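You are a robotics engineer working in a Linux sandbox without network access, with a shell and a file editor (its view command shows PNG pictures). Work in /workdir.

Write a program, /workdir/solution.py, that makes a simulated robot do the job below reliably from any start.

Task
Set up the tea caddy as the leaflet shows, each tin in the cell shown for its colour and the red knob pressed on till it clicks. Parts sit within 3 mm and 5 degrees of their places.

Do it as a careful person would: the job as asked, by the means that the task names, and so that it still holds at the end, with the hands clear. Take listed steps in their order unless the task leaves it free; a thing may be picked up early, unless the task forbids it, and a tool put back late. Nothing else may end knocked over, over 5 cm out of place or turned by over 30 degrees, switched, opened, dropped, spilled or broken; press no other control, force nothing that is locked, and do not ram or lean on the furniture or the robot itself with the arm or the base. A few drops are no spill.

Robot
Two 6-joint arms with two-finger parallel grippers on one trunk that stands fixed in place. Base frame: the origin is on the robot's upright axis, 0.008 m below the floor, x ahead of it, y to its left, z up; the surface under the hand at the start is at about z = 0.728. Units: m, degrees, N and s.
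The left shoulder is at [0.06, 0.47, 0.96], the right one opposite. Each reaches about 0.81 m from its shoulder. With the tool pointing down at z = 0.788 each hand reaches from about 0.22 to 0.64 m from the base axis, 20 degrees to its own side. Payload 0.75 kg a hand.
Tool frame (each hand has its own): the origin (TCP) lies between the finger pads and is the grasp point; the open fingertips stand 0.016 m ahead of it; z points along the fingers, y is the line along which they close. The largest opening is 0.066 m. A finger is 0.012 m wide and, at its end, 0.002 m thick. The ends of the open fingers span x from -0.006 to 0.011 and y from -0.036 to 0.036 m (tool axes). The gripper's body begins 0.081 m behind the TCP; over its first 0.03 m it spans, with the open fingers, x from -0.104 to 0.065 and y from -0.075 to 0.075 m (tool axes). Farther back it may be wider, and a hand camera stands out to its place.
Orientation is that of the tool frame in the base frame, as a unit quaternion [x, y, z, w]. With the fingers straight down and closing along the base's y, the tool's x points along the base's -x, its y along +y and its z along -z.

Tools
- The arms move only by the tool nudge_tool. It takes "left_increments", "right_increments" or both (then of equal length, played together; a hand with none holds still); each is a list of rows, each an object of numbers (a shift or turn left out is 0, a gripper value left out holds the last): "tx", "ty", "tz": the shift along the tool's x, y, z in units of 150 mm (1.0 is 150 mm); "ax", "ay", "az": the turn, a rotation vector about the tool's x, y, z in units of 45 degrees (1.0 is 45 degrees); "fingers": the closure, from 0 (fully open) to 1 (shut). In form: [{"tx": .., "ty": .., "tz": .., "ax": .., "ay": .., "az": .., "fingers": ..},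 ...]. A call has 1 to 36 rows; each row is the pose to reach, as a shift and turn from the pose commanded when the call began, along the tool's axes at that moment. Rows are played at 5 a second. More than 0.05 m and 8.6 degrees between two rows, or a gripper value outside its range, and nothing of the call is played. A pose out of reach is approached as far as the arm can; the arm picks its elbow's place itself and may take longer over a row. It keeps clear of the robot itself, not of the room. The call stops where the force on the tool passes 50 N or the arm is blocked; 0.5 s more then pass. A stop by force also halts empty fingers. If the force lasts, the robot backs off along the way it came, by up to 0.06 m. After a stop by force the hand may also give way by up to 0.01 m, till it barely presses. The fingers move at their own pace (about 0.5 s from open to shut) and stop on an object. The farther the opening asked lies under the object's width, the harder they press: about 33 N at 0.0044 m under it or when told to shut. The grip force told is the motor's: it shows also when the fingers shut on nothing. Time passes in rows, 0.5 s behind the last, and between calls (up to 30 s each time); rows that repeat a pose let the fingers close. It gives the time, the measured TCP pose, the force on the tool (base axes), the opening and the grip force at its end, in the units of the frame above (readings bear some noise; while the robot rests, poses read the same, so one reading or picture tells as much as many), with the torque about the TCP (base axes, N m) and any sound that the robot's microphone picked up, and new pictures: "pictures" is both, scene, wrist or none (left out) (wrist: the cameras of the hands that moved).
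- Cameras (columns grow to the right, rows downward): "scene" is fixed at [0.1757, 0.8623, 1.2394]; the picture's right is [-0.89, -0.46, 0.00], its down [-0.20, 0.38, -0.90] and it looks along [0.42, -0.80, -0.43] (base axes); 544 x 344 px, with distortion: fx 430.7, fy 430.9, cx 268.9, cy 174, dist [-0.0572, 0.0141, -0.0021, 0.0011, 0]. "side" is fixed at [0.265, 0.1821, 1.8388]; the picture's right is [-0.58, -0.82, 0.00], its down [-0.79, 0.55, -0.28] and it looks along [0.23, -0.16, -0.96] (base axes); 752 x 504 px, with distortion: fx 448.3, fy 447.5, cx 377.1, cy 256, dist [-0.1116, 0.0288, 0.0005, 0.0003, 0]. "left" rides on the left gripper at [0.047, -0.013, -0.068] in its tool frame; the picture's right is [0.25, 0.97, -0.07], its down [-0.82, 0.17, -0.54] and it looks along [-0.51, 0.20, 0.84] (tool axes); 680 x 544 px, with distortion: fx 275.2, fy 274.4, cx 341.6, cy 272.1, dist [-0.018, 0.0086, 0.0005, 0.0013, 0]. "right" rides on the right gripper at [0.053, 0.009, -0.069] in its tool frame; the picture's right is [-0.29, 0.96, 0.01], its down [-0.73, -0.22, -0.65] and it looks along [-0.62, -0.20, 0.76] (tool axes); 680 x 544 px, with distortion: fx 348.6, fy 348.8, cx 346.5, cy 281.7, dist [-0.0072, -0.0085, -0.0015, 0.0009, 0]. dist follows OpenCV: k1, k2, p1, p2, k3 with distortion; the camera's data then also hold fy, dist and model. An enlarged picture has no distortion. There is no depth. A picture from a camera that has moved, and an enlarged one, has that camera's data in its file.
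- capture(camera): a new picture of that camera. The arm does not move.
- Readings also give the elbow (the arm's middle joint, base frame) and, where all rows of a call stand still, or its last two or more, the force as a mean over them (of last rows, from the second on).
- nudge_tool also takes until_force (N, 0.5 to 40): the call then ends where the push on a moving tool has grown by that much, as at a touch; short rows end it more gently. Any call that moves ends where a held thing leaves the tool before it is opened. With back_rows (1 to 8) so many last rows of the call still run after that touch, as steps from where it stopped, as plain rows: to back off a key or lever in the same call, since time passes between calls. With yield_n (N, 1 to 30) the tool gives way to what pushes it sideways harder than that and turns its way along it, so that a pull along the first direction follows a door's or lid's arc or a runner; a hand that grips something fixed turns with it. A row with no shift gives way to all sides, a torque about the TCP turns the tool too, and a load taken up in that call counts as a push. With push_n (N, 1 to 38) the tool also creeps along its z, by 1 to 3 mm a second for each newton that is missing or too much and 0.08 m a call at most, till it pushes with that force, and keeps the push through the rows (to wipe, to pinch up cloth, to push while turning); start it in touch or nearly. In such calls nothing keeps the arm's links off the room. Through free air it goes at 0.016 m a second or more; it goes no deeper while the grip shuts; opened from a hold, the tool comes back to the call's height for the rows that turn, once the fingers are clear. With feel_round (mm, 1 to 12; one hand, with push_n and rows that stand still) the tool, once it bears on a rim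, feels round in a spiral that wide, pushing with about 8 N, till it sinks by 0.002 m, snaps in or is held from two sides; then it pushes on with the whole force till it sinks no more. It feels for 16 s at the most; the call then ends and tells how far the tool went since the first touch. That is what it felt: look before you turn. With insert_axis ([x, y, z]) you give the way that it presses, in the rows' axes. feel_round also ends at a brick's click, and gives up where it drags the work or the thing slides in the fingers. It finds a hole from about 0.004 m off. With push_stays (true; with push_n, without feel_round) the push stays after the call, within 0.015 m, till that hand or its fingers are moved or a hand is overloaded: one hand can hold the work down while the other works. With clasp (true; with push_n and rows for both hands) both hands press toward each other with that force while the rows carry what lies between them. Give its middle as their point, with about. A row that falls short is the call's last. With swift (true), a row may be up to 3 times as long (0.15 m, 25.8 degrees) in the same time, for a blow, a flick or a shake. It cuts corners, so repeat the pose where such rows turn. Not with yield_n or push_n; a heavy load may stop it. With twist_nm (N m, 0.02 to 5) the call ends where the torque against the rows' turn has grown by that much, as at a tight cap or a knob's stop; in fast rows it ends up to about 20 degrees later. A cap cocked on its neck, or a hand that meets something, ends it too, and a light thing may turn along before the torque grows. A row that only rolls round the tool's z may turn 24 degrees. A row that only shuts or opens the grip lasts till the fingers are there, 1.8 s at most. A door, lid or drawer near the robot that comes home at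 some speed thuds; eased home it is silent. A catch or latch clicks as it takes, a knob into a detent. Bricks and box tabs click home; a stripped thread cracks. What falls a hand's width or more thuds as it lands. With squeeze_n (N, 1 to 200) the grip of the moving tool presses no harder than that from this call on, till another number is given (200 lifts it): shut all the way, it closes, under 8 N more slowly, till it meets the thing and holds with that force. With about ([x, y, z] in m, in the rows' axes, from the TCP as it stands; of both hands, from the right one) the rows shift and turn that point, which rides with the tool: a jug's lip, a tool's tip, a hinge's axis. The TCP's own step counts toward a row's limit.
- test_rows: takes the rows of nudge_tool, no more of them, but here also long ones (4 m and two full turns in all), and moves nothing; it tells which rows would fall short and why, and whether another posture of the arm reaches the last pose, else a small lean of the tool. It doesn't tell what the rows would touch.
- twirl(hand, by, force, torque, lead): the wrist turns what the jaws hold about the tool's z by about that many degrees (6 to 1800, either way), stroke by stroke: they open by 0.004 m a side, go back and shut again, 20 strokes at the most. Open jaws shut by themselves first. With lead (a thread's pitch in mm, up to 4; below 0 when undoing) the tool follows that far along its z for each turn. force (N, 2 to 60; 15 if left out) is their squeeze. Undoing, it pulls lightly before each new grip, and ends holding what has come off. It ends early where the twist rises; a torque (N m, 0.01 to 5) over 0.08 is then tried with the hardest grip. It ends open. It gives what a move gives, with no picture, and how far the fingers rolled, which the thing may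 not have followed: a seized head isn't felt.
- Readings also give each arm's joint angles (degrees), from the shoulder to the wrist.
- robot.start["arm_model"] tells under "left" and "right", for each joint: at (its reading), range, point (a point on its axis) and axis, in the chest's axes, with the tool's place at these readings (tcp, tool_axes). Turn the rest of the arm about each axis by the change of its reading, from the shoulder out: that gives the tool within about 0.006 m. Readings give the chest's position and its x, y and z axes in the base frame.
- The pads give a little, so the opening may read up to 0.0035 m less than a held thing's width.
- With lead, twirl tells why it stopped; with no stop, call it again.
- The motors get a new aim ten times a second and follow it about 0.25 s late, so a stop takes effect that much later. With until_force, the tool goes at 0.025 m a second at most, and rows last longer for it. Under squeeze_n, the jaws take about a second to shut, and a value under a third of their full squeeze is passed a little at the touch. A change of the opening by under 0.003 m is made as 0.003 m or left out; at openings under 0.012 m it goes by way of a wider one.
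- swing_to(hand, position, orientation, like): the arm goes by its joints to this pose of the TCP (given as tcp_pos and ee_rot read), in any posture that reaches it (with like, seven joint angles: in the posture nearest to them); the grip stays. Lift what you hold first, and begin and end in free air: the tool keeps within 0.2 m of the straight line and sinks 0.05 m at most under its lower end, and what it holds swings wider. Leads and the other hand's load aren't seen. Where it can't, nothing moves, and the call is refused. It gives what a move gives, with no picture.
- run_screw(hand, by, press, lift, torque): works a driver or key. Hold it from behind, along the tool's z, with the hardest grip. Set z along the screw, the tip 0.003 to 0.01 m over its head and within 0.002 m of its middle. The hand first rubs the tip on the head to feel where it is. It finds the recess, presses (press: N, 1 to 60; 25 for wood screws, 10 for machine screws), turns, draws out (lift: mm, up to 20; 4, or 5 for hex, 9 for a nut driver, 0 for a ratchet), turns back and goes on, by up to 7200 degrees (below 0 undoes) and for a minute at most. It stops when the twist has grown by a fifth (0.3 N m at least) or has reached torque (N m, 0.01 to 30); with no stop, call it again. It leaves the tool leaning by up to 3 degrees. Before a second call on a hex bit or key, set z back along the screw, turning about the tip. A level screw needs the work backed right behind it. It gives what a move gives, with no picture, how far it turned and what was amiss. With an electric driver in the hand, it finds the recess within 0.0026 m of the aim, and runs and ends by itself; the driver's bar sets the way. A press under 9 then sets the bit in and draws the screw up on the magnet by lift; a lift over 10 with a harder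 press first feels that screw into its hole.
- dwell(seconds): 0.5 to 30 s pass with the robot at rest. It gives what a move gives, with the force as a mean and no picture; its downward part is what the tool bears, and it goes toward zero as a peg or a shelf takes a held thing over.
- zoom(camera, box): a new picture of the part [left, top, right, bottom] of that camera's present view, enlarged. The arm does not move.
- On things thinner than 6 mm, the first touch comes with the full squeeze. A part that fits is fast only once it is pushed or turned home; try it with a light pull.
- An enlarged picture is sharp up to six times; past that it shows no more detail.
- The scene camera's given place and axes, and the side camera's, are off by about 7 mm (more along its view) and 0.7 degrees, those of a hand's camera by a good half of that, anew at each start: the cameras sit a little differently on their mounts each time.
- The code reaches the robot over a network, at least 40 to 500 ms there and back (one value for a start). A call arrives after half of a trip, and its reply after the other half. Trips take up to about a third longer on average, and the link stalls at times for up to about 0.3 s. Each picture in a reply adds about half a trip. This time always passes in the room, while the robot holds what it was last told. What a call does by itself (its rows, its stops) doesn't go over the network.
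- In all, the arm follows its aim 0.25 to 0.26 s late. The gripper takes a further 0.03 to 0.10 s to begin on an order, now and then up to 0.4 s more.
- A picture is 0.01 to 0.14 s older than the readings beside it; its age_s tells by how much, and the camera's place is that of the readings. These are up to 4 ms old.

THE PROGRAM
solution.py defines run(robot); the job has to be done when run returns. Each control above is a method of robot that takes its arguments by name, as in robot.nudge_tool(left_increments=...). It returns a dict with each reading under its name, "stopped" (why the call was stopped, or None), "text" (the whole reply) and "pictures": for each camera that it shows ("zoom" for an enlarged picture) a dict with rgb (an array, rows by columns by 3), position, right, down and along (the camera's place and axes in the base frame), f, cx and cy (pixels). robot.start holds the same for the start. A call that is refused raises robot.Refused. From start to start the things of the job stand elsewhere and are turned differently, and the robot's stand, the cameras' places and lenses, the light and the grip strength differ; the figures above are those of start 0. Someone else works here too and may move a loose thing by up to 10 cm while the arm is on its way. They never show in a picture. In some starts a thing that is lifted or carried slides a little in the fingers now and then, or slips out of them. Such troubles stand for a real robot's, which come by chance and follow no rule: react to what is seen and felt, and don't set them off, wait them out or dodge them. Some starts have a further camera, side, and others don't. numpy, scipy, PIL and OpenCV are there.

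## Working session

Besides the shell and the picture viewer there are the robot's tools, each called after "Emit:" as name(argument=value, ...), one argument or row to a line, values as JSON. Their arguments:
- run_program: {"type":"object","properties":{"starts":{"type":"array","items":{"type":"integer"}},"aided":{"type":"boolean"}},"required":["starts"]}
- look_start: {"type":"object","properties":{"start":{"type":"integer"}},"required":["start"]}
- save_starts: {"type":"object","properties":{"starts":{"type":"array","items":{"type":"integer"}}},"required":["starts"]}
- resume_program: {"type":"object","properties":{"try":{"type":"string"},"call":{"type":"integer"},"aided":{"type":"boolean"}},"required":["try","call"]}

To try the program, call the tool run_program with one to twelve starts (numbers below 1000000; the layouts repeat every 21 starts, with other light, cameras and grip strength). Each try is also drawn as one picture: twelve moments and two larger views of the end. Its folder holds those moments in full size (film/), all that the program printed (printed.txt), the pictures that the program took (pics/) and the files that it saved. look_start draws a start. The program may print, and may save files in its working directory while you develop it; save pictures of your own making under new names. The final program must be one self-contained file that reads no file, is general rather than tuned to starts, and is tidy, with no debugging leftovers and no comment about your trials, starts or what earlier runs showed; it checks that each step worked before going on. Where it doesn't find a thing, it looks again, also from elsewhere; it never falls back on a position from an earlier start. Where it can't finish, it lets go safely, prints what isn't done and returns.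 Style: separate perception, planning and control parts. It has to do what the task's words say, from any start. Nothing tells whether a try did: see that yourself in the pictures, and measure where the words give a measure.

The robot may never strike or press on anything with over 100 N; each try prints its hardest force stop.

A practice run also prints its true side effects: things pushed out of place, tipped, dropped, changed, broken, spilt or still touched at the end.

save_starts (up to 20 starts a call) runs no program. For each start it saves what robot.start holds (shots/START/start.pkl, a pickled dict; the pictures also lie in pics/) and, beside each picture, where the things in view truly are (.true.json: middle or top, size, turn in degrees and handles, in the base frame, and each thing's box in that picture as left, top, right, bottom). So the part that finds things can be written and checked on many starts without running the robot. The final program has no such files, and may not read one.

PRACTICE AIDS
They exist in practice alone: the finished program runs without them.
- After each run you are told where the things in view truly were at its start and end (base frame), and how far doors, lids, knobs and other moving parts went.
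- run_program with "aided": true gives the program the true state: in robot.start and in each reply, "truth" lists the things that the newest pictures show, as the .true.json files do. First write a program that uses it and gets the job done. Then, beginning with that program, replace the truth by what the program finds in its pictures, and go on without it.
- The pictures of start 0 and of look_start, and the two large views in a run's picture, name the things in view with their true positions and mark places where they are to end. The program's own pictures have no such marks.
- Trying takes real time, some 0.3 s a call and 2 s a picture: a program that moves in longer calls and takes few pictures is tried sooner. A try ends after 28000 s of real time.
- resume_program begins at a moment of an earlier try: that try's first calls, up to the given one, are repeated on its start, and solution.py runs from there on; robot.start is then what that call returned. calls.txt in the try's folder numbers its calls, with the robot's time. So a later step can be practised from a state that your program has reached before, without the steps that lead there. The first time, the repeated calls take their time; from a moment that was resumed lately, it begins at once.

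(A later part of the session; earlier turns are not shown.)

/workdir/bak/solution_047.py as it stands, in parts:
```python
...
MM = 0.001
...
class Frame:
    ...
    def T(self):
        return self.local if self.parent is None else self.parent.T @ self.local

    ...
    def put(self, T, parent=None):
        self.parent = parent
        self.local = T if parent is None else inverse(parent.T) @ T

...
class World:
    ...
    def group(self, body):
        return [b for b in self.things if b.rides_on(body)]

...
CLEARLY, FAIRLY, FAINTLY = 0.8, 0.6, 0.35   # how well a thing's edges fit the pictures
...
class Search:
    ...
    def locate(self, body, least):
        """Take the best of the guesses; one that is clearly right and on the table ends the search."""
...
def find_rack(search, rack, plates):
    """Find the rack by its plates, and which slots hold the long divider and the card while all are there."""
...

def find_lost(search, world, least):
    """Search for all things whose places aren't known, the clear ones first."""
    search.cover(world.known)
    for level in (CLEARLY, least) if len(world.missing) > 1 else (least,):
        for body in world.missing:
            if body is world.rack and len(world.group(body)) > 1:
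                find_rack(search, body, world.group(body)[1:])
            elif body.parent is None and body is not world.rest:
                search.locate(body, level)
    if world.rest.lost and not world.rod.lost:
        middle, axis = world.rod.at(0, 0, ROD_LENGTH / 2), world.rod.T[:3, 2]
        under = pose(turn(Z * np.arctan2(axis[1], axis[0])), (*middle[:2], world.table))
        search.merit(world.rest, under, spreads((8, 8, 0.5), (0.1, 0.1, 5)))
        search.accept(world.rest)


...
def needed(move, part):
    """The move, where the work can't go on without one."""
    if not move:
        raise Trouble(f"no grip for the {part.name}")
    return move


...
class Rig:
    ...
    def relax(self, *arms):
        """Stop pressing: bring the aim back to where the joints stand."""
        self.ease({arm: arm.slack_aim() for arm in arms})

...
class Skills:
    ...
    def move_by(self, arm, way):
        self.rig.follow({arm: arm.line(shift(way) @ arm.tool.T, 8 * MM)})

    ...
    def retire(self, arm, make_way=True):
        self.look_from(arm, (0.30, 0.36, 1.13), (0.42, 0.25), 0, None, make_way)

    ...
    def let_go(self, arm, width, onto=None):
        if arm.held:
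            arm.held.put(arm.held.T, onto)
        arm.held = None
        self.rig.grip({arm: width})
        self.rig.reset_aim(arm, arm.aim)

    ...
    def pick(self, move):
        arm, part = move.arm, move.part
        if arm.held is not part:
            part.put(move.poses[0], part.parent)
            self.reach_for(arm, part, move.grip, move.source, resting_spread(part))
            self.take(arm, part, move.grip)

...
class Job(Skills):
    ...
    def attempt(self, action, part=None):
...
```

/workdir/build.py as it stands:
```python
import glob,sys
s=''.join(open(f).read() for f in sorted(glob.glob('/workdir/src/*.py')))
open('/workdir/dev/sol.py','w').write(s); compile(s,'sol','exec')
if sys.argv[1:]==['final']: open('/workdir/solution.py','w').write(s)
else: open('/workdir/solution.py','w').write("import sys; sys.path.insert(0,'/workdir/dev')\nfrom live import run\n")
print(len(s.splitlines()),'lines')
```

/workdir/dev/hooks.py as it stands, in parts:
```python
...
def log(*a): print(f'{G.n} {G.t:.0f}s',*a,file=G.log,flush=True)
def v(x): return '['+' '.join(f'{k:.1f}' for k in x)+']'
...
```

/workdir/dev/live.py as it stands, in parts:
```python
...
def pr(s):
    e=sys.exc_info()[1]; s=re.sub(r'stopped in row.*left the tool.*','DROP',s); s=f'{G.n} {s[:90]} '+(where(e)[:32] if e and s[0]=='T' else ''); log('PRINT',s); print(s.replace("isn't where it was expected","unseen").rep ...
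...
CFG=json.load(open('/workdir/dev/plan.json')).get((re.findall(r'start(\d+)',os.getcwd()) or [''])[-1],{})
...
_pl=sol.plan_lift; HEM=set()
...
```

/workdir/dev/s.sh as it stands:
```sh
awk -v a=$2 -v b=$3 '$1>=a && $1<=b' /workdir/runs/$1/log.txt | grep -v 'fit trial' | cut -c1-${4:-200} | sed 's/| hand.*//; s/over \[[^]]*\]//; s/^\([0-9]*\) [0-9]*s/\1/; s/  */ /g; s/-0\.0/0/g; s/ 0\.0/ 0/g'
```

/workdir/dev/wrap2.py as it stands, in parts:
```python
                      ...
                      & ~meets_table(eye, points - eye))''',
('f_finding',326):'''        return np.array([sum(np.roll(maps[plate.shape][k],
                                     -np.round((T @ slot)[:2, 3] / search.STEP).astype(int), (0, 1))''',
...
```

View /workdir/v/a.png

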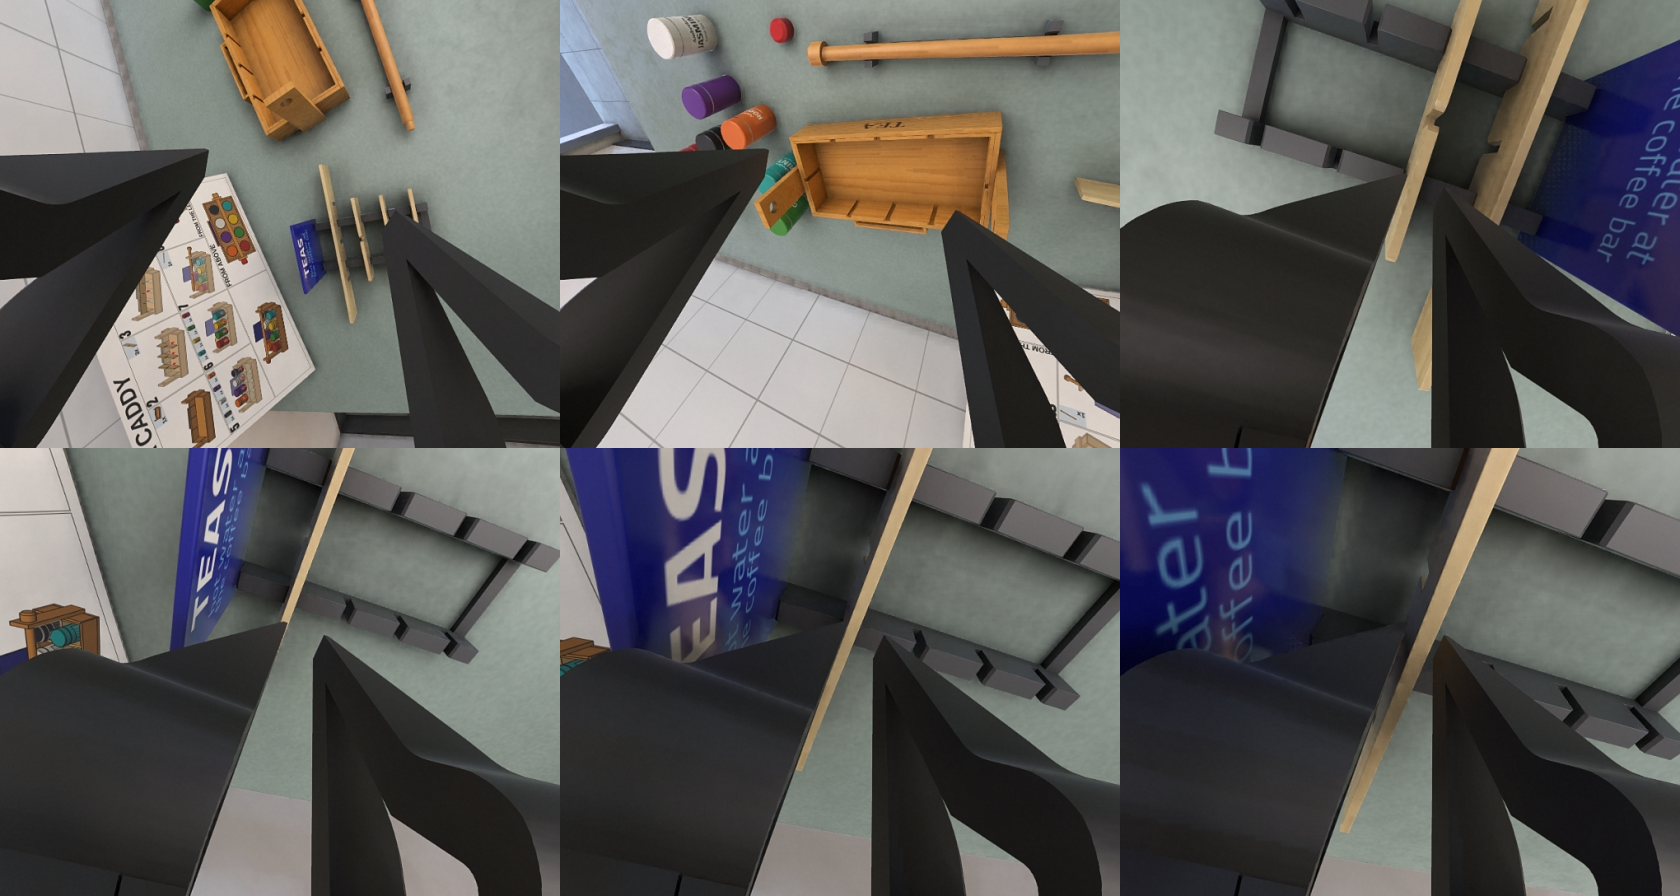

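```bash
cd /workdir && cat dev/live.py; cat dev/ed.py; cat dev/plan045.json
```

```text
from hooks import *
for n in ['survey','carry','slot_in','stand_in','park','slide','watch','thread_rod','fit_knob','touch','take','let_go','review','recover','check_tins','slip_on','lay_down','squeeze_handle','give_up']: announce(n)
def where(e): return '<'.join(f.name for f in traceback.extract_tb(e.__traceback__)[::-1] if 'sol.py' in f.filename and f.name!='attempt')
_ca=sol.calibrate_arms
def ca(chains,shots,w): pickle.dump((shots,),open('shots.pkl','wb')); return _ca(chains,shots,w)
sol.calibrate_arms=ca
def pr(s):
    e=sys.exc_info()[1]; s=re.sub(r'stopped in row.*left the tool.*','DROP',s); s=f'{G.n} {s[:90]} '+(where(e)[:32] if e and s[0]=='T' else ''); log('PRINT',s); print(s.replace("isn't where it was expected","unseen").replace('Trouble: the','').replace('Trouble: ',''),end='| ')
sol.print=pr
def a_gone(eyes,r,c,views,bodies,update=False):
    if r or update: log('  gone',[b.name for b in r],'of',len(bodies))
    if r and G.pics and views: pickle.dump((views,bodies,eyes.world),open(f'gone_{G.n:04d}.pkl','wb')); mont([draw(x,bodies=eyes.world.known) for x in views],min(len(views),3),f'gone_{G.n:04d}.jpg')
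wrapm(Eyes,'gone',a_gone)
_sup=Fit.support
def sup(s,*a,**k):
    r=_sup(s,*a,**k)
    if sys._getframe(1).f_code.co_name=='gone' and s.frames[0].name=='rack': log('  rackgone',sum(e.proof.sum() for e in s.edges),'%d %.2f'%r,v(difference(s.starts[0],s.frames[0].local)/U))
    return r
Fit.support=sup
wrapm(Search,'accept',lambda s,r,c,b:log('  found',b.name,v(b.p/MM),v(rotvec(b.T[:3,:3])/DEG)))
wrapm(Job,'leave_seated',lambda j,r,c,m,*a:log('SEATED',m.part.name,v(r/U)))
import os,json,re
CFG=json.load(open('/workdir/dev/plan.json')).get((re.findall(r'start(\d+)',os.getcwd()) or [''])[-1],{})
_follow=Rig.follow
def follow(rig,paths,widths=None):
    st=[f.name for f in traceback.extract_stack()]
    for arm,path in paths.items():
        for d in CFG.get('drop',[]):
            if arm.held and d[0] in arm.held.name and d[1] in st:
                CFG['drop'].remove(d); _follow(rig,{arm:path[:max(1,int(len(path)*d[2]))]}); log('TESTDROP',d,v(arm.held.middle/MM))
                rig.grip({arm:min(arm.width+.012,.066)}); rig.grip({arm:0}); raise Stopped('TEST '+d[0][:4])
    for d in CFG.get('drop',[]):
        if d[0]=='caddy' and st[-2]=='carry':
            d[3]-=1
            if d[3]<0:
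                CFG['drop'].remove(d); _follow(rig,{a:p[:max(1,int(len(p)*d[2]))] for a,p in paths.items()}); arm=getattr(rig,d[1]); log('TESTDROP',d)
                rig.grip({arm:.03}); rig.grip({arm:0}); raise Stopped('TEST')
    _follow(rig,paths,widths)
Rig.follow=follow
def a_locate(s,r,c,b,l):
    if G.pics and G.n>40: pickle.dump((s.views,b,s.world,c),open(f'loc_{G.n:04d}.pkl','wb')); mont([draw(x,bodies=[b],scene=s.world.known) for x in s.views],3,f'loc_{G.n:04d}.jpg')
wrapm(Search,"locate",a_locate,lambda s,b,l:b.T)
def run(robot):
    P,job,step=begin(robot); mock=type(robot).__name__=='Mock'
    try:
        if step==0: job.attempt(job.survey)
        if step<=1: job.plan=[(n,getattr(a,'func',a).__name__,getattr(a,'args',()),p) for n,a,p in job.steps()]
        for k in range(max(step,1),len(job.plan)+1):
            if k not in CFG.get('steps',[k]): continue
            if not mock and k>step: job.rig._call(P.dwell,seconds=.5); checkpoint(job,k)
            n,a,args,p=job.plan[k-1]; job.attempt(partial(getattr(job,a),*args),p)
        print('DONE',G.n,end=' ')
    except Trouble as e: print('GAVE UP',end=' '); job.give_up()
    except Exception as e: log(traceback.format_exc()); print('CRASH',traceback.format_exc()[-400:])
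    if not mock: pickle.dump(job.world,open('world.pkl','wb'))
    if G.truth and not mock:
        try: judge(robot,job.world)
        except Exception as e: print('nojudge',repr(e)[:60])
def judge(robot,w):
    tr={}
    for c in robot.start['pictures']:
        for t in robot.capture(camera=c).get('truth',[]): tr[t['name']+str(t['centre'])]=t
    nm=lambda n:{'tea caddy':'caddy','tea menu card':'card','caddy handle':'rod','handle knob':'knob'}.get(n,NAMES.get(n.split()[0],'')+' tin' if 'tin' in n else n)
    B=[b for b in w.group(w.caddy) if any(nm(t['name'])==b.name for t in tr.values())]
    Q=np.array([min((np.array(t['centre']) for t in tr.values() if nm(t['name'])==b.name),key=lambda c:norm(c-b.middle)) for b in B])
    P=apply(inverse(w.caddy.T),[b.middle for b in B]); p,q=P-P.mean(0),Q-Q.mean(0)
    a=np.arctan2(np.cross(q,p)[:,2].sum(),(q*p)[:,:2].sum()); L=q@turn(Z*a).T; ref=[k for k,b in enumerate(B) if b.shape in(CADDY,SHORT,LONG)]
    W=np.array([min((apply(T,b.shape.centre*b.scale) for T in w.seats(b.shape)),key=lambda c:norm(c-m),default=m) for b,m in zip(B,P)])
    L+=(W-L)[ref].mean(0); T=[k for k,b in enumerate(B) if b.shape is TIN]
    for k,b in enumerate(B): log('JUDGE',b.name,'true',v((L-W)[k]/MM),'belief',v((P-W)[k]/MM))
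    e=np.linalg.norm((L-W)[:,:2],axis=1)/MM; print(f'JUDGE n={len(B)} worst {B[e.argmax()].name} {e.max():.1f}',end=' ')
    if T: print('tinbelief %.1f'%np.linalg.norm((L-P)[T,:2]/MM,axis=1).max())
def a_lo(e,r,c,views,b):
    if r and G.pics: log('  otherwise',b.name,v(c[:3,2]),v(b.T[:3,2])); pickle.dump((views,[b],e.world),open(f'dump_{G.n:04d}.pkl','wb'))
wrapm(Eyes,'lies_otherwise',a_lo,lambda e,views,b:b.T)

_pl=sol.plan_lift; HEM=set()
def pl(planner,plate):
    if CFG.get('hem') and sys._getframe(1).f_code.co_name=='prepare' and id(plate) not in HEM: HEM.add(id(plate)); pr('HEM'); return None
    return _pl(planner,plate)
sol.plan_lift=pl
for n in ('free_plate','lay_rod_aside'): announce(n)
import glob
def _f(f,a):
    f='/workdir/'+(f if '.' in f else 'src/'+f+'.py')
    if a not in open(f).read():
        c=[g for g in glob.glob('/workdir/src/*.py') if a in open(g).read()]
        if len(c)==1 and 'src/' in f: return c[0]
        print('!! NOT FOUND',f,repr(a[:70])); return None
    return f
def sub(f,a,b,n=1):
    f=_f(f,a)
    if f: s=open(f).read(); open(f,'w').write(s.replace(a,b) if n==0 else s.replace(a,b,n))
def cut(f,a,b,new=''):
    f=_f(f,a)
    if f:
        s=open(f).read(); i=s.index(a); j=len(s) if b is None else s.find(b,i)
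        if j<0: print('!! END NOT FOUND',f,repr(b[:70])); open('/tmp/lost_edit.txt','w').write(new)
        else: open(f,'w').write(s[:i]+new+s[j:])
def app(f,s): open('/workdir/'+f,'a').write(s)
{"321": {"steps": [1, 2, 3, 4, 5, 6, 16, 17, 19], "drop": [["short", "travel", 0.53], ["long", "travel", 0.6], ["rod", "travel", 0.3]]}, "324": {"steps": [1, 2, 3, 4, 5, 6, 16, 17, 19], "drop": [["short", "travel", 0.6], ["long", "travel", 0.5], ["rod", "travel", 0.28]]}, "334": {"steps": [1, 2, 3, 4, 5, 6, 16, 17, 19], "drop": [["short", "travel", 0.5], ["long", "travel", 0.7], ["rod", "travel", 0.2]]}, "332": {"steps": [1, 2, 3, 4, 5, 6, 16, 17, 19], "drop": [["short", "travel", 0.7], ["long", "travel", 0.45], ["rod", "travel", 0.45]]}, "316": {"steps": [1, 2, 3, 4, 5, 6, 16, 17, 19], "drop": [["short", "travel", 0.56], ["long", "travel", 0.8], ["rod", "travel", 0.36]]}, "318": {"steps": [1, 2, 3, 4, 5, 6, 16, 17, 19], "drop": [["short", "travel", 0.48], ["long", "travel", 0.55], ["rod", "travel", 0.6]]}, "319": {"steps": [1, 2, 3, 4, 5, 6, 16, 17, 19], "drop": [["short", "travel", 0.65], ["long", "travel", 0.65], ["rod", "travel", 0.24]]}, "323": {"steps": [1, 2, 3, 4, 5, 6, 16, 17, 19], "drop": [["short", "travel", 0.8], ["long", "travel", 0.4], ["rod", "travel", 0.4]]}, "327": {"steps": [1, 2, 3, 4, 5, 6, 16, 17, 19], "drop": [["short", "travel", 0.58], ["long", "travel", 0.9], ["rod", "travel", 0.5]]}, "328": {"steps": [1, 2, 3, 4, 5, 6, 16, 17, 19], "drop": [["short", "travel", 0.52], ["long", "travel", 0.62], ["rod", "travel", 0.32]]}}
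```

```bash
cd /workdir && diff -rq src bak/17; cmp solution.py bak/solution_047.py && echo "solution = 047"; cat dev/plan.json; cat dev/hooks.py
```

```text
solution = 047
{}
import sys,pickle,glob,time,traceback,functools
import sol; from truthy import *
sys.path.insert(0,'/workdir'); from mont import mont
np.set_printoptions(suppress=True,linewidth=200,precision=1)
_l=open('/workdir/dev/lib.py').read(); exec(_l[_l.index('def draw'):])
class G: forces=[]; n=0; t=0; log=None; truth=None; pics=True; dump=False; job=None
def log(*a): print(f'{G.n} {G.t:.0f}s',*a,file=G.log,flush=True)
def v(x): return '['+' '.join(f'{k:.1f}' for k in x)+']'
U=spreads(1,1)
class Proxy:
    def __init__(s,r): s.r=r; s.start=r.start; s.Refused=r.Refused
    def __getattr__(s,k):
        if k.startswith('__'): raise AttributeError(k)
        def f(**kw):
            G.n+=1; r=getattr(s.r,k)(**kw); G.t=r.get('time',G.t)
            if r.get('truth'): G.truth=r['truth']
            odd=[l for l in r.get('text','').split('\n') if l and not l.startswith(('left_','right_','time','chest','truth')) and 'allow a turn' not in l]
            if odd and k in('nudge_tool','swing_to','dwell'): log('!!',str(odd)[:300],r.get('left_tcp_pos'),r.get('right_tcp_pos'))
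            return r
        return f
    def __reduce__(s): return (int,())
def wrapm(cls,name,after=None,before=None):
    f=getattr(cls,name)
    @functools.wraps(f)
    def g(self,*a,**k):
        c=before(self,*a,**k) if before else None
        r=f(self,*a,**k)
        if after: after(self,r,c,*a,**k)
        return r
    setattr(cls,name,g)
def a_play(rig,r,c,aims,widths=None,**k):
    who=[f.name for f in traceback.extract_stack()[:-2] if f.name not in('g','follow')][-1]
    for a in aims: log('   .',who,a.name[0],len(aims[a]),v(a.tool.p/MM),'over',v((a.chain.forward(a.aim)-a.chain.forward(a.neutral(a.q)))[:3,3]/MM),'w',round(a.width/MM,1),'F',v(rig.reply[a.name+'_force']))
wrapm(Rig,'play',a_play)
def a_settle(rig,r,n,arm,goal,within=0,points=PINCH,*a,**k): log('  settle',G.n-n,v(np.reshape(apply(arm.tool.T,points)-apply(goal,points),(-1,3)).mean(0)/MM),v(difference(goal,arm.tool.T)[3:]/DEG))
wrapm(Rig,'settle',a_settle,lambda *a,**k:G.n)
def a_feed(rig,r,n,arm,goal,way,point=PINCH,*a,**k): log('  feed',G.n-n,v((apply(arm.tool.T,point)-apply(goal,point))/MM))
wrapm(Rig,'feed',a_feed,lambda *a,**k:G.n)
def a_fit(eyes,fit,c,views,loose,*a,**k):
    who=[f.name for f in traceback.extract_stack()[:-2] if f.name not in('g','track')][-1]
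    log('  fit',who,*[f'| {f.name} {"%d %.2f"%fit.support(f) if f in loose else ""} {v(difference(s,f.local)/U)}' for f,s in zip(fit.frames,fit.starts)])
    if G.dump or G.pics and min(fit.support(b)[1] for b in loose)<.4 and who!='find_in_hand': pickle.dump((views,list(loose),eyes.world),open(f'dump_{G.n:04d}.pkl','wb'))
    if G.pics: mont([draw(x,fit) for x in views],min(len(views),3),f'fit_{G.n:04d}.jpg')
wrapm(Eyes,'fit',a_fit)
def announce(name):
    def before(job,*a,**k): log(name.upper(),*[x.name for x in a if hasattr(x,'name')])
    wrapm(Job,name,None,before)
def checkpoint(job,step):
    pickle.dump((job,step,G.n),open(f'ck_{G.t:.1f}_{G.n}.pkl','wb')); log('CHECKPOINT',step)
def begin(robot):
    G.log=open('log.txt','w'); P=Proxy(robot); step=0
    if type(robot).__name__=='Mock': G.job=robot.job; G.job.rig.robot=P; G.n=0; return P,G.job,1
    if robot.start.get('time',1)>0:
        for f in sorted(glob.glob(f'/workdir/runs/*/ck_{robot.start["time"]:.1f}_*.pkl'))[::-1]:
            job,step,G.n=pickle.load(open(f,'rb'))
            if norm(np.subtract(job.rig.reply['left_tcp_pos'],robot.start['left_tcp_pos']))<.002: break
        [a.__dict__.setdefault('taken',None) for a in job.arms]; job.rig.robot=job.eyes.robot=P; job.world.trunk.shape=TRUNK
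        for b in job.world.things:
            b.shape={'caddy':CADDY,'knob':KNOB,'rod':ROD,'card':CARD,'short divider':SHORT,'long divider':LONG,'rack':RACK,"rod's rest":REST}.get(b.name,TIN)
    else: job=Job(P)
    G.job=job; return P,job,step

import copyreg
_S={id(getattr(sol,n)):n for n in 'CADDY KNOB ROD CARD SHORT LONG RACK REST TIN TRUNK'.split()}
def _shape(n): return getattr(sol,n)
def _red(s): return (_shape,(_S[id(s)],)) if id(s) in _S else object.__reduce_ex__(s,2)
for _c in(Blocks,Turned): copyreg.pickle(_c,_red)
def ck(run,n):
    return pickle.load(open(glob.glob(f'/workdir/runs/{run}/ck_*_{n}.pkl')[0],'rb'))[0]
def tr(f,*a):
    try: r=f(*a); return getattr(r,'cost',r is not None)
    except Trouble as e: return str(e)
```

```bash
cd /workdir && PYTHONPATH=. python3 - <<'EOF'
from dev.ed import *
sub('f_finding','''def find_lost(search, world, least):''','''def find_bare_rack(search, rack, plates, least):
    """Plates may have slid in their slots or left them: find the rack by itself, so that each can be sought alone."""
    places = [plate.local for plate in plates]
    for plate in plates:
        plate.put(plate.T)
    search.locate(rack, least)
    for plate, place in zip(plates, places):
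        plate.put(rack.T @ place, rack if rack.lost else None)


def find_lost(search, world, least):''')
sub('f_finding','''            if body is world.rack and len(world.group(body)) > 1:
                find_rack(search, body, world.group(body)[1:])
''','''            plates = world.group(world.rack)[1:]
            if body is world.rack and plates:
                find_rack(search, body, plates)
                if body.lost and level == least:
                    find_bare_rack(search, body, plates, FAIRLY)
''')
sub('dev/live.py',"""            n,a,args,p=job.plan[k-1]; job.attempt(""","""            n,a,args,p=job.plan[k-1]
            for s in CFG.get('shove',[]):
                if s[0]==k: job.attempt(partial(shove,job,p,s[1]),p)
            job.attempt(""")
app('dev/live.py','''
def shove(job,plate,mm):
    move=needed(_pl(job.planner,plate),plate); parent=plate.parent; job.pick(move); arm=move.arm; T=plate.T
    job.move_by(arm,mm*MM*T[:3,0]); job.rig.relax(arm); job.let_go(arm,move.source.width,parent); log('TESTSHOVE',v((plate.p-T[:3,3])/MM))
    job.move_by(arm,50*MM*Z); arm.exit=None; plate.put(T,parent); job.retire(arm); pr('SHOVE %s %d'%(plate.name[:5],mm))
''')
import json
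S=[1,2,3,4,5,6,19]
plan={341:[[5,25]],336:[[5,-28]],339:[[5,35]],342:[[2,25],[5,-18]],343:[[3,-30],[4,40]],346:[[1,30],[4,-60],[5,22]],344:[[4,25],[5,-35]],338:[[3,38],[5,14]]}
json.dump({str(k):{'steps':S,'shove':v} for k,v in plan.items()},open('dev/plan.json','w'))
EOF
cp dev/plan.json dev/plan048.json; python3 build.py
```

```text
3146 lines
```

Emit:
run_program(
  starts=[341,336,339,342,343,346,344,338],
  aided=true,
)

```text
start 341: the program ran to its end; ended at 635 s after 390 calls; force stops 0; side effects: none; picture: runs/048_start341/film.png
truly, at the start (base frame, m): tea caddy middle [0.595, 0.037, 0.805], turned -85.0 degrees; short divider middle [0.476, 0.41, 0.756], turned -97.0 degrees; short divider middle [0.516, 0.405, 0.756], turned -97.0 degrees; short divider middle [0.556, 0.396, 0.756], turned -96.0 degrees; long divider middle [0.596, 0.392, 0.756], turned -98.0 degrees; tea menu card middle [0.636, 0.391, 0.792], turned -97.0 degrees; assam tea tin middle [0.576, -0.336, 0.768], turned -106.0 degrees; green tea tin middle [0.69, -0.16, 0.768], turned -83.0 degrees; chamomile tea tin middle [0.703, -0.346, 0.768], turned -98.0 degrees; mint tea tin middle [0.605, -0.151, 0.768], turned -124.0 degrees; rooibos tea tin middle [0.52, -0.19, 0.768], turned -90.0 degrees; berry tea tin middle [0.47, -0.251, 0.768], turned -32.0 degrees; jasmine tea tin middle [0.385, -0.266, 0.768], turned -161.0 degrees; chai tea tin middle [0.542, -0.263, 0.768], turned -109.0 degrees; caddy handle middle [0.432, 0.097, 0.75], turned -2.0 degrees; handle knob middle [0.397, -0.116, 0.736], turned -109.0 degrees
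truly, at the end (base frame, m): tea caddy middle [0.288, 0.02, 0.805], turned -90.0 degrees; short divider middle [0.283, -0.045, 0.756], turned 0.0 degrees; short divider middle [0.283, 0.02, 0.756], turned 0.0 degrees; short divider middle [0.282, 0.086, 0.756], turned 0.0 degrees; long divider middle [0.283, 0.02, 0.756], turned 90.0 degrees; tea menu card middle [0.641, 0.39, 0.792], turned -97.0 degrees; assam tea tin middle [0.576, -0.336, 0.768], turned -106.0 degrees; green tea tin middle [0.69, -0.16, 0.768], turned -83.0 degrees; chamomile tea tin middle [0.703, -0.346, 0.768], turned -98.0 degrees; mint tea tin middle [0.605, -0.151, 0.768], turned -124.0 degrees; rooibos tea tin middle [0.52, -0.19, 0.768], turned -90.0 degrees; berry tea tin middle [0.47, -0.251, 0.768], turned -32.0 degrees; jasmine tea tin middle [0.385, -0.266, 0.768], turned -161.0 degrees; chai tea tin middle [0.542, -0.263, 0.768], turned -109.0 degrees; caddy handle middle [0.432, 0.097, 0.75], turned -2.0 degrees; handle knob middle [0.436, -0.378, 0.736], turned -139.0 degrees
304 no grip for the card. needed| 312 no grip for the card. needed| 321 no grip for the card. needed| 330 no grip for the card. needed| 339 no grip for the card. needed| 348 no grip for the card. needed| 357 no grip for the card. needed| 366 no grip for the card. needed| 375 no grip for the card. needed| 384 no grip for the card. needed| GAVE UP JUDGE n=5 worst short divider 0.8

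start 336: the program ran to its end; ended at 665 s after 402 calls; force stops 0; side effects: none; picture: runs/048_start336/film.png
truly, at the start (base frame, m): tea caddy middle [0.593, -0.031, 0.812], turned -86.0 degrees; short divider middle [0.392, 0.352, 0.76], turned -93.0 degrees; short divider middle [0.435, 0.35, 0.76], turned -93.0 degrees; short divider middle [0.477, 0.348, 0.76], turned -93.0 degrees; long divider middle [0.52, 0.346, 0.76], turned -93.0 degrees; tea menu card middle [0.562, 0.344, 0.798], turned -93.0 degrees; assam tea tin middle [0.436, -0.408, 0.774], turned -80.0 degrees; green tea tin middle [0.694, -0.243, 0.774], turned -101.0 degrees; chamomile tea tin middle [0.569, -0.23, 0.774], turned -109.0 degrees; mint tea tin middle [0.544, -0.38, 0.774], turned -92.0 degrees; rooibos tea tin middle [0.514, -0.31, 0.774], turned -72.0 degrees; berry tea tin middle [0.353, -0.251, 0.774], turned -64.0 degrees; jasmine tea tin middle [0.63, -0.431, 0.774], turned -91.0 degrees; chai tea tin middle [0.68, -0.339, 0.774], turned -92.0 degrees; caddy handle middle [0.407, 0.02, 0.754], turned 167.0 degrees; handle knob middle [0.484, -0.215, 0.739], turned -127.0 degrees
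truly, at the end (base frame, m): tea caddy middle [0.284, 0.037, 0.812], turned -90.0 degrees; short divider middle [0.277, -0.032, 0.76], turned 180.0 degrees; short divider middle [0.278, 0.037, 0.76], turned 0.0 degrees; short divider middle [0.278, 0.106, 0.76], turned 0.0 degrees; long divider middle [0.278, 0.037, 0.76], turned -90.0 degrees; tea menu card middle [0.359, 0.036, 0.821], turned -90.0 degrees; assam tea tin middle [0.436, -0.408, 0.774], turned -80.0 degrees; green tea tin middle [0.694, -0.243, 0.774], turned -101.0 degrees; chamomile tea tin middle [0.569, -0.23, 0.774], turned -109.0 degrees; mint tea tin middle [0.544, -0.38, 0.774], turned -92.0 degrees; rooibos tea tin middle [0.514, -0.31, 0.774], turned -72.0 degrees; berry tea tin middle [0.353, -0.251, 0.774], turned -64.0 degrees; jasmine tea tin middle [0.63, -0.431, 0.774], turned -91.0 degrees; chai tea tin middle [0.68, -0.339, 0.774], turned -92.0 degrees; caddy handle middle [0.407, 0.02, 0.754], turned 167.0 degrees; handle knob middle [0.484, -0.215, 0.739], turned -127.0 degrees
84 DROP play<follow<carry<bring_caddy<pr| 185 DROP play<follow<move_by<withdraw<fet| 354 SHOVE card -28 | DONE 398 JUDGE n=6 worst card 1.0

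start 339: the program ran to its end; ended at 499 s after 342 calls; force stops 0; side effects: none; picture: runs/048_start339/film.png
truly, at the start (base frame, m): tea caddy middle [0.598, 0.059, 0.79], turned -105.0 degrees; short divider middle [0.495, 0.379, 0.745], turned -82.0 degrees; short divider middle [0.533, 0.378, 0.745], turned -82.0 degrees; short divider middle [0.568, 0.4, 0.745], turned -82.0 degrees; long divider middle [0.607, 0.388, 0.745], turned -82.0 degrees; tea menu card middle [0.644, 0.393, 0.778], turned -82.0 degrees; assam tea tin middle [0.612, -0.118, 0.757], turned -117.0 degrees; green tea tin middle [0.391, -0.284, 0.757], turned -118.0 degrees; chamomile tea tin middle [0.484, -0.338, 0.757], turned -111.0 degrees; mint tea tin middle [0.523, -0.252, 0.757], turned -150.0 degrees; rooibos tea tin middle [0.471, -0.094, 0.757], turned -99.0 degrees; berry tea tin middle [0.613, -0.269, 0.757], turned -126.0 degrees; jasmine tea tin middle [0.637, -0.378, 0.757], turned -136.0 degrees; chai tea tin middle [0.344, -0.161, 0.757], turned -119.0 degrees; caddy handle middle [0.463, 0.111, 0.739], turned -7.0 degrees; handle knob middle [0.434, -0.161, 0.727], turned -106.0 degrees
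truly, at the end (base frame, m): tea caddy middle [0.3, 0.024, 0.79], turned -89.0 degrees; short divider middle [0.295, -0.037, 0.745], turned 1.0 degrees; short divider middle [0.295, 0.024, 0.745], turned 1.0 degrees; short divider middle [0.294, 0.085, 0.745], turned -179.0 degrees; long divider middle [0.295, 0.024, 0.745], turned 91.0 degrees; tea menu card middle [0.364, 0.024, 0.799], turned -89.0 degrees; assam tea tin middle [0.612, -0.118, 0.757], turned -117.0 degrees; green tea tin middle [0.391, -0.284, 0.757], turned -118.0 degrees; chamomile tea tin middle [0.484, -0.338, 0.757], turned -111.0 degrees; mint tea tin middle [0.523, -0.252, 0.757], turned -150.0 degrees; rooibos tea tin middle [0.471, -0.094, 0.757], turned -99.0 degrees; berry tea tin middle [0.613, -0.269, 0.757], turned -126.0 degrees; jasmine tea tin middle [0.637, -0.378, 0.757], turned -136.0 degrees; chai tea tin middle [0.445, -0.46, 0.757], turned -166.0 degrees; caddy handle middle [0.463, 0.111, 0.739], turned -7.0 degrees; handle knob middle [0.434, -0.161, 0.727], turned -106.0 degrees
52 DROP play<follow<move_by<withdraw<fet| 294 SHOVE card 35 | DONE 338 JUDGE n=6 worst card 1.7

start 342: the program ran to its end; ended at 542 s after 348 calls; force stops 0; side effects: none; picture: runs/048_start342/film.png
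truly, at the start (base frame, m): tea caddy middle [0.565, -0.02, 0.805], turned -99.0 degrees; short divider middle [0.404, 0.379, 0.759], turned -117.0 degrees; short divider middle [0.439, 0.362, 0.759], turned -117.0 degrees; short divider middle [0.473, 0.344, 0.759], turned -117.0 degrees; long divider middle [0.508, 0.327, 0.759], turned -117.0 degrees; tea menu card middle [0.542, 0.31, 0.793], turned -117.0 degrees; assam tea tin middle [0.347, -0.175, 0.771], turned -133.0 degrees; green tea tin middle [0.63, -0.3, 0.771], turned -49.0 degrees; chamomile tea tin middle [0.712, -0.195, 0.771], turned -31.0 degrees; mint tea tin middle [0.525, -0.331, 0.771], turned -112.0 degrees; rooibos tea tin middle [0.649, -0.236, 0.771], turned -80.0 degrees; berry tea tin middle [0.613, -0.376, 0.771], turned -86.0 degrees; jasmine tea tin middle [0.454, -0.314, 0.771], turned -98.0 degrees; chai tea tin middle [0.724, -0.335, 0.771], turned -79.0 degrees; caddy handle middle [0.432, 0.038, 0.753], turned -7.0 degrees; handle knob middle [0.398, -0.194, 0.74], turned -94.0 degrees
truly, at the end (base frame, m): tea caddy middle [0.291, 0.021, 0.805], turned -89.0 degrees; short divider middle [0.287, -0.041, 0.759], turned 1.0 degrees; short divider middle [0.285, 0.021, 0.759], turned -179.0 degrees; short divider middle [0.285, 0.084, 0.759], turned -179.0 degrees; long divider middle [0.285, 0.021, 0.759], turned 91.0 degrees; tea menu card middle [0.36, 0.023, 0.814], turned -89.0 degrees; assam tea tin middle [0.445, -0.436, 0.771], turned -178.0 degrees; green tea tin middle [0.63, -0.3, 0.771], turned -49.0 degrees; chamomile tea tin middle [0.712, -0.195, 0.771], turned -31.0 degrees; mint tea tin middle [0.525, -0.331, 0.771], turned -112.0 degrees; rooibos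 tea tin middle [0.649, -0.236, 0.771], turned -80.0 degrees; berry tea tin middle [0.613, -0.376, 0.771], turned -86.0 degrees; jasmine tea tin middle [0.454, -0.314, 0.771], turned -98.0 degrees; chai tea tin middle [0.724, -0.335, 0.771], turned -79.0 degrees; caddy handle middle [0.432, 0.038, 0.753], turned -7.0 degrees; handle knob middle [0.398, -0.194, 0.74], turned -94.0 degrees
68  caddy unseen. track<size_up<reach_for<carry<br| 173 SHOVE short 25 | 304 SHOVE card -18 | DONE 344 JUDGE n=6 worst card 1.7

start 343: the program ran to its end; ended at 1016 s after 497 calls; force stops 0; side effects: none; picture: runs/048_start343/film.png
truly, at the start (base frame, m): tea caddy middle [0.582, 0.062, 0.786], turned -76.0 degrees; short divider middle [0.405, 0.376, 0.741], turned -101.0 degrees; short divider middle [0.441, 0.369, 0.741], turned -101.0 degrees; short divider middle [0.477, 0.358, 0.741], turned -102.0 degrees; long divider middle [0.514, 0.354, 0.741], turned -101.0 degrees; tea menu card middle [0.55, 0.347, 0.774], turned -101.0 degrees; assam tea tin middle [0.546, -0.196, 0.752], turned -123.0 degrees; green tea tin middle [0.58, -0.391, 0.752], turned -59.0 degrees; chamomile tea tin middle [0.682, -0.277, 0.752], turned -85.0 degrees; mint tea tin middle [0.639, -0.408, 0.752], turned -60.0 degrees; rooibos tea tin middle [0.585, -0.303, 0.752], turned -97.0 degrees; berry tea tin middle [0.365, -0.263, 0.752], turned -41.0 degrees; jasmine tea tin middle [0.633, -0.198, 0.752], turned -125.0 degrees; chai tea tin middle [0.493, -0.287, 0.752], turned -93.0 degrees; caddy handle middle [0.405, 0.023, 0.735], turned 176.0 degrees; handle knob middle [0.428, -0.155, 0.723], turned -73.0 degrees
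truly, at the end (base frame, m): tea caddy middle [0.281, 0.015, 0.786], turned -90.0 degrees; short divider middle [0.275, -0.045, 0.741], turned -180.0 degrees; short divider middle [0.276, 0.015, 0.741], turned 0.0 degrees; short divider middle [0.275, 0.075, 0.741], turned 0.0 degrees; long divider middle [0.516, 0.139, 0.733], turned -91.0 degrees; tea menu card middle [0.551, 0.347, 0.774], turned -101.0 degrees; assam tea tin middle [0.546, -0.196, 0.752], turned -123.0 degrees; green tea tin middle [0.58, -0.391, 0.752], turned -59.0 degrees; chamomile tea tin middle [0.682, -0.277, 0.752], turned -85.0 degrees; mint tea tin middle [0.639, -0.408, 0.752], turned -60.0 degrees; rooibos tea tin middle [0.585, -0.303, 0.752], turned -97.0 degrees; berry tea tin middle [0.365, -0.263, 0.752], turned -41.0 degrees; jasmine tea tin middle [0.633, -0.198, 0.752], turned -125.0 degrees; chai tea tin middle [0.493, -0.287, 0.752], turned -93.0 degrees; caddy handle middle [0.405, 0.023, 0.735], turned 176.0 degrees; handle knob middle [0.428, -0.155, 0.723], turned -73.0 degrees
175 SHOVE short -30 | 254  short divider doesn't go in. insert<slot_in| 333 SHOVE long  40 | 352  long divider has swivelled in the fingers. track_held<align<insert<slot_in| 357 no free way for the right hand. travel<hover<reach_for<take_over| 362  long divider unseen. track<size_up<reach_for<take_ove| 370  long divider unseen. track<reach_for<take_over<pass_o| 376  long divider has swivelled in the fingers. track_held<pass_on<plan_plate<sl| 388 a pose was out of reach. play<follow<settle<reach_for<tak| 420  long divider unseen. track<track<track_held<align<ins| 426  long divider has swivelled in the fingers. track_held<pass_on<plan_plate<sl| 449  caddy unseen. track<track<track_held<align<ins|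 481  long divider has swivelled in the fingers. track_held<align<insert<slot_in| GAVE UP JUDGE n=4 worst short divider 0.6

start 346: the program ran to its end; ended at 848 s after 492 calls; force stops 0; side effects: none; picture: runs/048_start346/film.png
truly, at the start (base frame, m): tea caddy middle [0.558, 0.011, 0.8], turned -119.0 degrees; short divider middle [0.395, 0.334, 0.752], turned -83.0 degrees; short divider middle [0.434, 0.339, 0.752], turned -83.0 degrees; short divider middle [0.472, 0.344, 0.752], turned -83.0 degrees; long divider middle [0.511, 0.349, 0.752], turned -83.0 degrees; tea menu card middle [0.55, 0.354, 0.787], turned -83.0 degrees; assam tea tin middle [0.67, -0.401, 0.765], turned -102.0 degrees; green tea tin middle [0.499, -0.416, 0.765], turned -111.0 degrees; chamomile tea tin middle [0.514, -0.206, 0.765], turned -66.0 degrees; mint tea tin middle [0.392, -0.436, 0.765], turned -91.0 degrees; rooibos tea tin middle [0.341, -0.201, 0.765], turned -129.0 degrees; berry tea tin middle [0.509, -0.309, 0.765], turned -57.0 degrees; jasmine tea tin middle [0.656, -0.235, 0.765], turned -112.0 degrees; chai tea tin middle [0.601, -0.322, 0.765], turned -68.0 degrees; caddy handle middle [0.412, 0.067, 0.746], turned 164.0 degrees; handle knob middle [0.423, -0.188, 0.733], turned -114.0 degrees
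truly, at the end (base frame, m): tea caddy middle [0.279, 0.02, 0.8], turned -90.0 degrees; short divider middle [0.273, -0.043, 0.752], turned -180.0 degrees; short divider middle [0.273, 0.02, 0.752], turned 0.0 degrees; short divider middle [0.273, 0.084, 0.752], turned -180.0 degrees; long divider middle [0.273, 0.02, 0.752], turned 90.0 degrees; tea menu card middle [0.347, 0.02, 0.808], turned -90.0 degrees; assam tea tin middle [0.67, -0.401, 0.765], turned -102.0 degrees; green tea tin middle [0.499, -0.416, 0.765], turned -111.0 degrees; chamomile tea tin middle [0.514, -0.206, 0.765], turned -66.0 degrees; mint tea tin middle [0.392, -0.436, 0.765], turned -91.0 degrees; rooibos tea tin middle [0.341, -0.201, 0.765], turned -129.0 degrees; berry tea tin middle [0.509, -0.309, 0.765], turned -57.0 degrees; jasmine tea tin middle [0.656, -0.235, 0.765], turned -112.0 degrees; chai tea tin middle [0.601, -0.322, 0.765], turned -68.0 degrees; caddy handle middle [0.412, 0.067, 0.746], turned 164.0 degrees; handle knob middle [0.423, -0.188, 0.733], turned -114.0 degrees
96 SHOVE short 30 | 183  short divider doesn't go in. insert<slot_in| 332 SHOVE long  -60 | 334  long divider unseen. track<size_up<reach_for<pick<pas| 344  rack unseen. size_up<reach_for<pick<pass_on<p| 363 something is in the left hand's way. settle<reach_for<pick<fetch<slot| 410  rack unseen. size_up<reach_for<pick| 432 SHOVE card 22 | 434  rack unseen. size_up<reach_for<pick<fetch<slo| DONE 488 JUDGE n=6 worst card 1.3

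start 344: the program ran to its end; ended at 651 s after 438 calls; force stops 0; side effects: none; picture: runs/048_start344/film.png
truly, at the start (base frame, m): tea caddy middle [0.622, 0.097, 0.792], turned -103.0 degrees; short divider middle [0.49, 0.427, 0.742], turned -106.0 degrees; short divider middle [0.53, 0.42, 0.742], turned -106.0 degrees; short divider middle [0.57, 0.409, 0.742], turned -106.0 degrees; long divider middle [0.609, 0.397, 0.742], turned -106.0 degrees; tea menu card middle [0.648, 0.386, 0.779], turned -106.0 degrees; assam tea tin middle [0.635, -0.176, 0.755], turned -114.0 degrees; green tea tin middle [0.561, -0.371, 0.755], turned -126.0 degrees; chamomile tea tin middle [0.431, -0.365, 0.755], turned -81.0 degrees; mint tea tin middle [0.433, -0.249, 0.755], turned -101.0 degrees; rooibos tea tin middle [0.725, -0.152, 0.755], turned -72.0 degrees; berry tea tin middle [0.737, -0.247, 0.755], turned -76.0 degrees; jasmine tea tin middle [0.549, -0.249, 0.755], turned -123.0 degrees; chai tea tin middle [0.624, -0.247, 0.755], turned -89.0 degrees; caddy handle middle [0.468, 0.136, 0.736], turned 177.0 degrees; handle knob middle [0.57, -0.154, 0.722], turned -85.0 degrees
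truly, at the end (base frame, m): tea caddy middle [0.306, 0.023, 0.792], turned -90.0 degrees; short divider middle [0.3, -0.044, 0.742], turned -1.0 degrees; short divider middle [0.3, 0.023, 0.742], turned 179.0 degrees; short divider middle [0.301, 0.089, 0.742], turned 179.0 degrees; long divider middle [0.301, 0.023, 0.742], turned 90.0 degrees; tea menu card middle [0.376, 0.021, 0.801], turned -90.0 degrees; assam tea tin middle [0.635, -0.176, 0.755], turned -114.0 degrees; green tea tin middle [0.561, -0.371, 0.755], turned -126.0 degrees; chamomile tea tin middle [0.431, -0.365, 0.755], turned -81.0 degrees; mint tea tin middle [0.433, -0.249, 0.755], turned -101.0 degrees; rooibos tea tin middle [0.725, -0.152, 0.755], turned -72.0 degrees; berry tea tin middle [0.737, -0.247, 0.755], turned -76.0 degrees; jasmine tea tin middle [0.549, -0.249, 0.755], turned -123.0 degrees; chai tea tin middle [0.624, -0.247, 0.755], turned -89.0 degrees; caddy handle middle [0.468, 0.136, 0.736], turned 177.0 degrees; handle knob middle [0.57, -0.154, 0.722], turned -85.0 degrees
59 something is in the right hand's way. settle<reach_for<carry<bring_cad| 260 SHOVE long  25 | 287  long divider has swivelled in the fingers. track_held<align<insert<slot_in| 348 SHOVE card -35 | 350  rack unseen. track<size_up<reach_for<pick<sli| DONE 434 JUDGE n=6 worst card 2.6

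start 338: the program ran to its end; ended at 744 s after 416 calls; force stops 0; side effects: none; picture: runs/048_start338/film.png
truly, at the start (base frame, m): tea caddy middle [0.6, 0.033, 0.803], turned -107.0 degrees; short divider middle [0.471, 0.421, 0.753], turned -105.0 degrees; short divider middle [0.511, 0.411, 0.753], turned -105.0 degrees; short divider middle [0.55, 0.4, 0.753], turned -105.0 degrees; long divider middle [0.589, 0.389, 0.753], turned -105.0 degrees; tea menu card middle [0.628, 0.378, 0.789], turned -105.0 degrees; assam tea tin middle [0.53, -0.171, 0.766], turned -107.0 degrees; green tea tin middle [0.571, -0.383, 0.766], turned -109.0 degrees; chamomile tea tin middle [0.439, -0.347, 0.766], turned -49.0 degrees; mint tea tin middle [0.726, -0.233, 0.766], turned -131.0 degrees; rooibos tea tin middle [0.747, -0.349, 0.766], turned -117.0 degrees; berry tea tin middle [0.631, -0.163, 0.766], turned -63.0 degrees; jasmine tea tin middle [0.437, -0.26, 0.766], turned -119.0 degrees; chai tea tin middle [0.557, -0.261, 0.766], turned -82.0 degrees; caddy handle middle [0.446, 0.045, 0.747], turned 176.0 degrees; handle knob middle [0.414, -0.19, 0.733], turned -103.0 degrees
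truly, at the end (base frame, m): tea caddy middle [0.296, 0.021, 0.802], turned -90.0 degrees; short divider middle [0.29, -0.045, 0.753], turned 0.0 degrees; short divider middle [0.29, 0.021, 0.753], turned 180.0 degrees; short divider middle [0.29, 0.087, 0.753], turned 180.0 degrees; long divider middle [0.29, 0.021, 0.753], turned -90.0 degrees; tea menu card middle [0.369, 0.021, 0.812], turned 90.0 degrees; assam tea tin middle [0.53, -0.171, 0.766], turned -107.0 degrees; green tea tin middle [0.571, -0.383, 0.766], turned -109.0 degrees; chamomile tea tin middle [0.439, -0.347, 0.766], turned -49.0 degrees; mint tea tin middle [0.726, -0.233, 0.766], turned -131.0 degrees; rooibos tea tin middle [0.747, -0.349, 0.766], turned -117.0 degrees; berry tea tin middle [0.631, -0.163, 0.766], turned -63.0 degrees; jasmine tea tin middle [0.437, -0.26, 0.766], turned -119.0 degrees; chai tea tin middle [0.557, -0.261, 0.766], turned -82.0 degrees; caddy handle middle [0.446, 0.045, 0.747], turned 176.0 degrees; handle knob middle [0.414, -0.19, 0.733], turned -103.0 degrees
175 SHOVE short 38 | 253  short divider doesn't go in. insert<slot_in| 362 SHOVE card 14 | DONE 412 JUDGE n=6 worst card 1.7
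```

```bash
cd /workdir && cp bak/solution_047.py solution.py; bash dev/s.sh 048_start343 333 392 190 | grep -v "   \. \|settle " | head -90
```

```text
333 . travel l 16 [338.1 332.0 1065.2] w 18.6 F [3.7 -0.8 0.7]
333 PRINT 333 SHOVE long 40 
333 SLOT_IN long divider
334 . travel l 13 [518.8 376.6 844.3] w 12.7 F [-4.2 -0.2 0.3]
335 rackgone 497 419 0.61 [0.2 0 0.9 -0.1 0 0.2]
337 rackgone 494 411 0.73 [0.1 -0.2 -0.9 0 0 0.3]
342 TAKE left long divider
343 . grip l 2 [518.1 367.3 765.2] w 3.8 F [4.2 -1.5 0]
344 . move_by l 12 [517.2 369.3 844.8] w 3.8 F [-0.5 -0.2 -1.7]
345 . travel l 23 [275.2 36.8 919.0] w 3.8 F [0.5 -0.2 0.9]
345 WATCH right
346 . travel r 13 [411.5 -52.0 836.5] w 65.9 F [-4.6 -2.3 1.0]
352 PRINT 352 Trouble: the long divider has swivelled in the fingers. track_held<align<insert<slot_in
352 RECOVER long divider
353 . move_by l 15 [279.2 37.2 917.4] w 3.8 F [-0.1 0.5 -2.2]
353 SLOT_IN long divider
355 . travel l 43 [452.5 21.1 1006.7] w 3.8 F [5.8 -3.5 -0.3]
357 . grip r 2 [412.3 -50.5 836.0] w 24.6 F [-0.9 -0.3 0.2]
357 PRINT 357 Trouble: no free way for the right hand. travel<hover<reach_for<take_over
357 RECOVER long divider
357 SLOT_IN long divider
358 . travel l 2 [447.8 18.7 1004.7] w 3.8 F [1.6 -0.3 -1.5]
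361 . travel r 49 [409.8 -4.1 1047.0] w 24.6 F [4.0 6.6 2.8]
362 PRINT 362 Trouble: the long divider isn't where it was expected. track<size_up<reach_for<take_ove
362 RECOVER long divider
362 SLOT_IN long divider
363 . travel r 19 [336.3 -334.3 1060.3] w 24.6 F [-2.7 -0.2 -1.5]
364 . travel l 25 [432.8 19.8 984.7] w 3.8 F [3.0 -3.4 -2.0]
366 . travel r 17 [475.8 -63.2 977.6] w 24.6 F [-3.7 -1.8 1.2]
370 PRINT 370 Trouble: the long divider isn't where it was expected. track<reach_for<take_over<pass_o
370 RECOVER long divider
371 . move_by r 8 [481.0 -63.1 977.8] w 24.6 F [4.2 3.2 -1.0]
373 . travel l 44 [338.2 333.9 1059.6] w 3.8 F [-2.9 1.1 -1.8]
374 . travel r 14 [337.9 -332.7 1069.5] w 24.6 F [3.1 1.1 0.7]
374 SLOT_IN long divider
375 . travel l 17 [465.5 21.8 911.2] w 3.8 F [-3.0 2.0 1.2]
376 PRINT 376 Trouble: the long divider has swivelled in the fingers. track_held<pass_on<plan_plate<sl
376 RECOVER long divider
377 . travel l 17 [335.1 329.2 1062.7] w 3.8 F [3.6 -0.9 1.0]
378 . travel r 2 [336.8 -334.6 1062.6] w 24.6 F [1.0 -0.5 2.0]
378 SLOT_IN long divider
379 . travel l 19 [421.0 11.2 996.9] w 3.8 F [-0.5 1.9 0]
381 . travel r 13 [459.6 -37.9 1040.3] w 24.6 F [-3.3 -4.6 -3.0]
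386 !! ['right hand out of reach, approached as far as the arm can: row 5 (row 5: the arm would meet the other arm; short by 011 m and 6.0 degrees)'] [0.4239, 0195, 0.9927] [0.4676,
388 PRINT 388 Trouble: a pose was out of reach. play<follow<settle<reach_for<tak
388 RECOVER long divider
389 . move_by r 8 [496.0 -54.6 1038.8] w 24.6 F [-0.5 -1.3 -1.5]
389 SLOT_IN long divider
390 . travel r 16 [336.4 -336.9 1064.3] w 24.6 F [3.0 1.1 0.6]
391 . travel l 5 [423.0 3.9 942.5] w 3.8 F [-3.4 4.2 -1.0]
```

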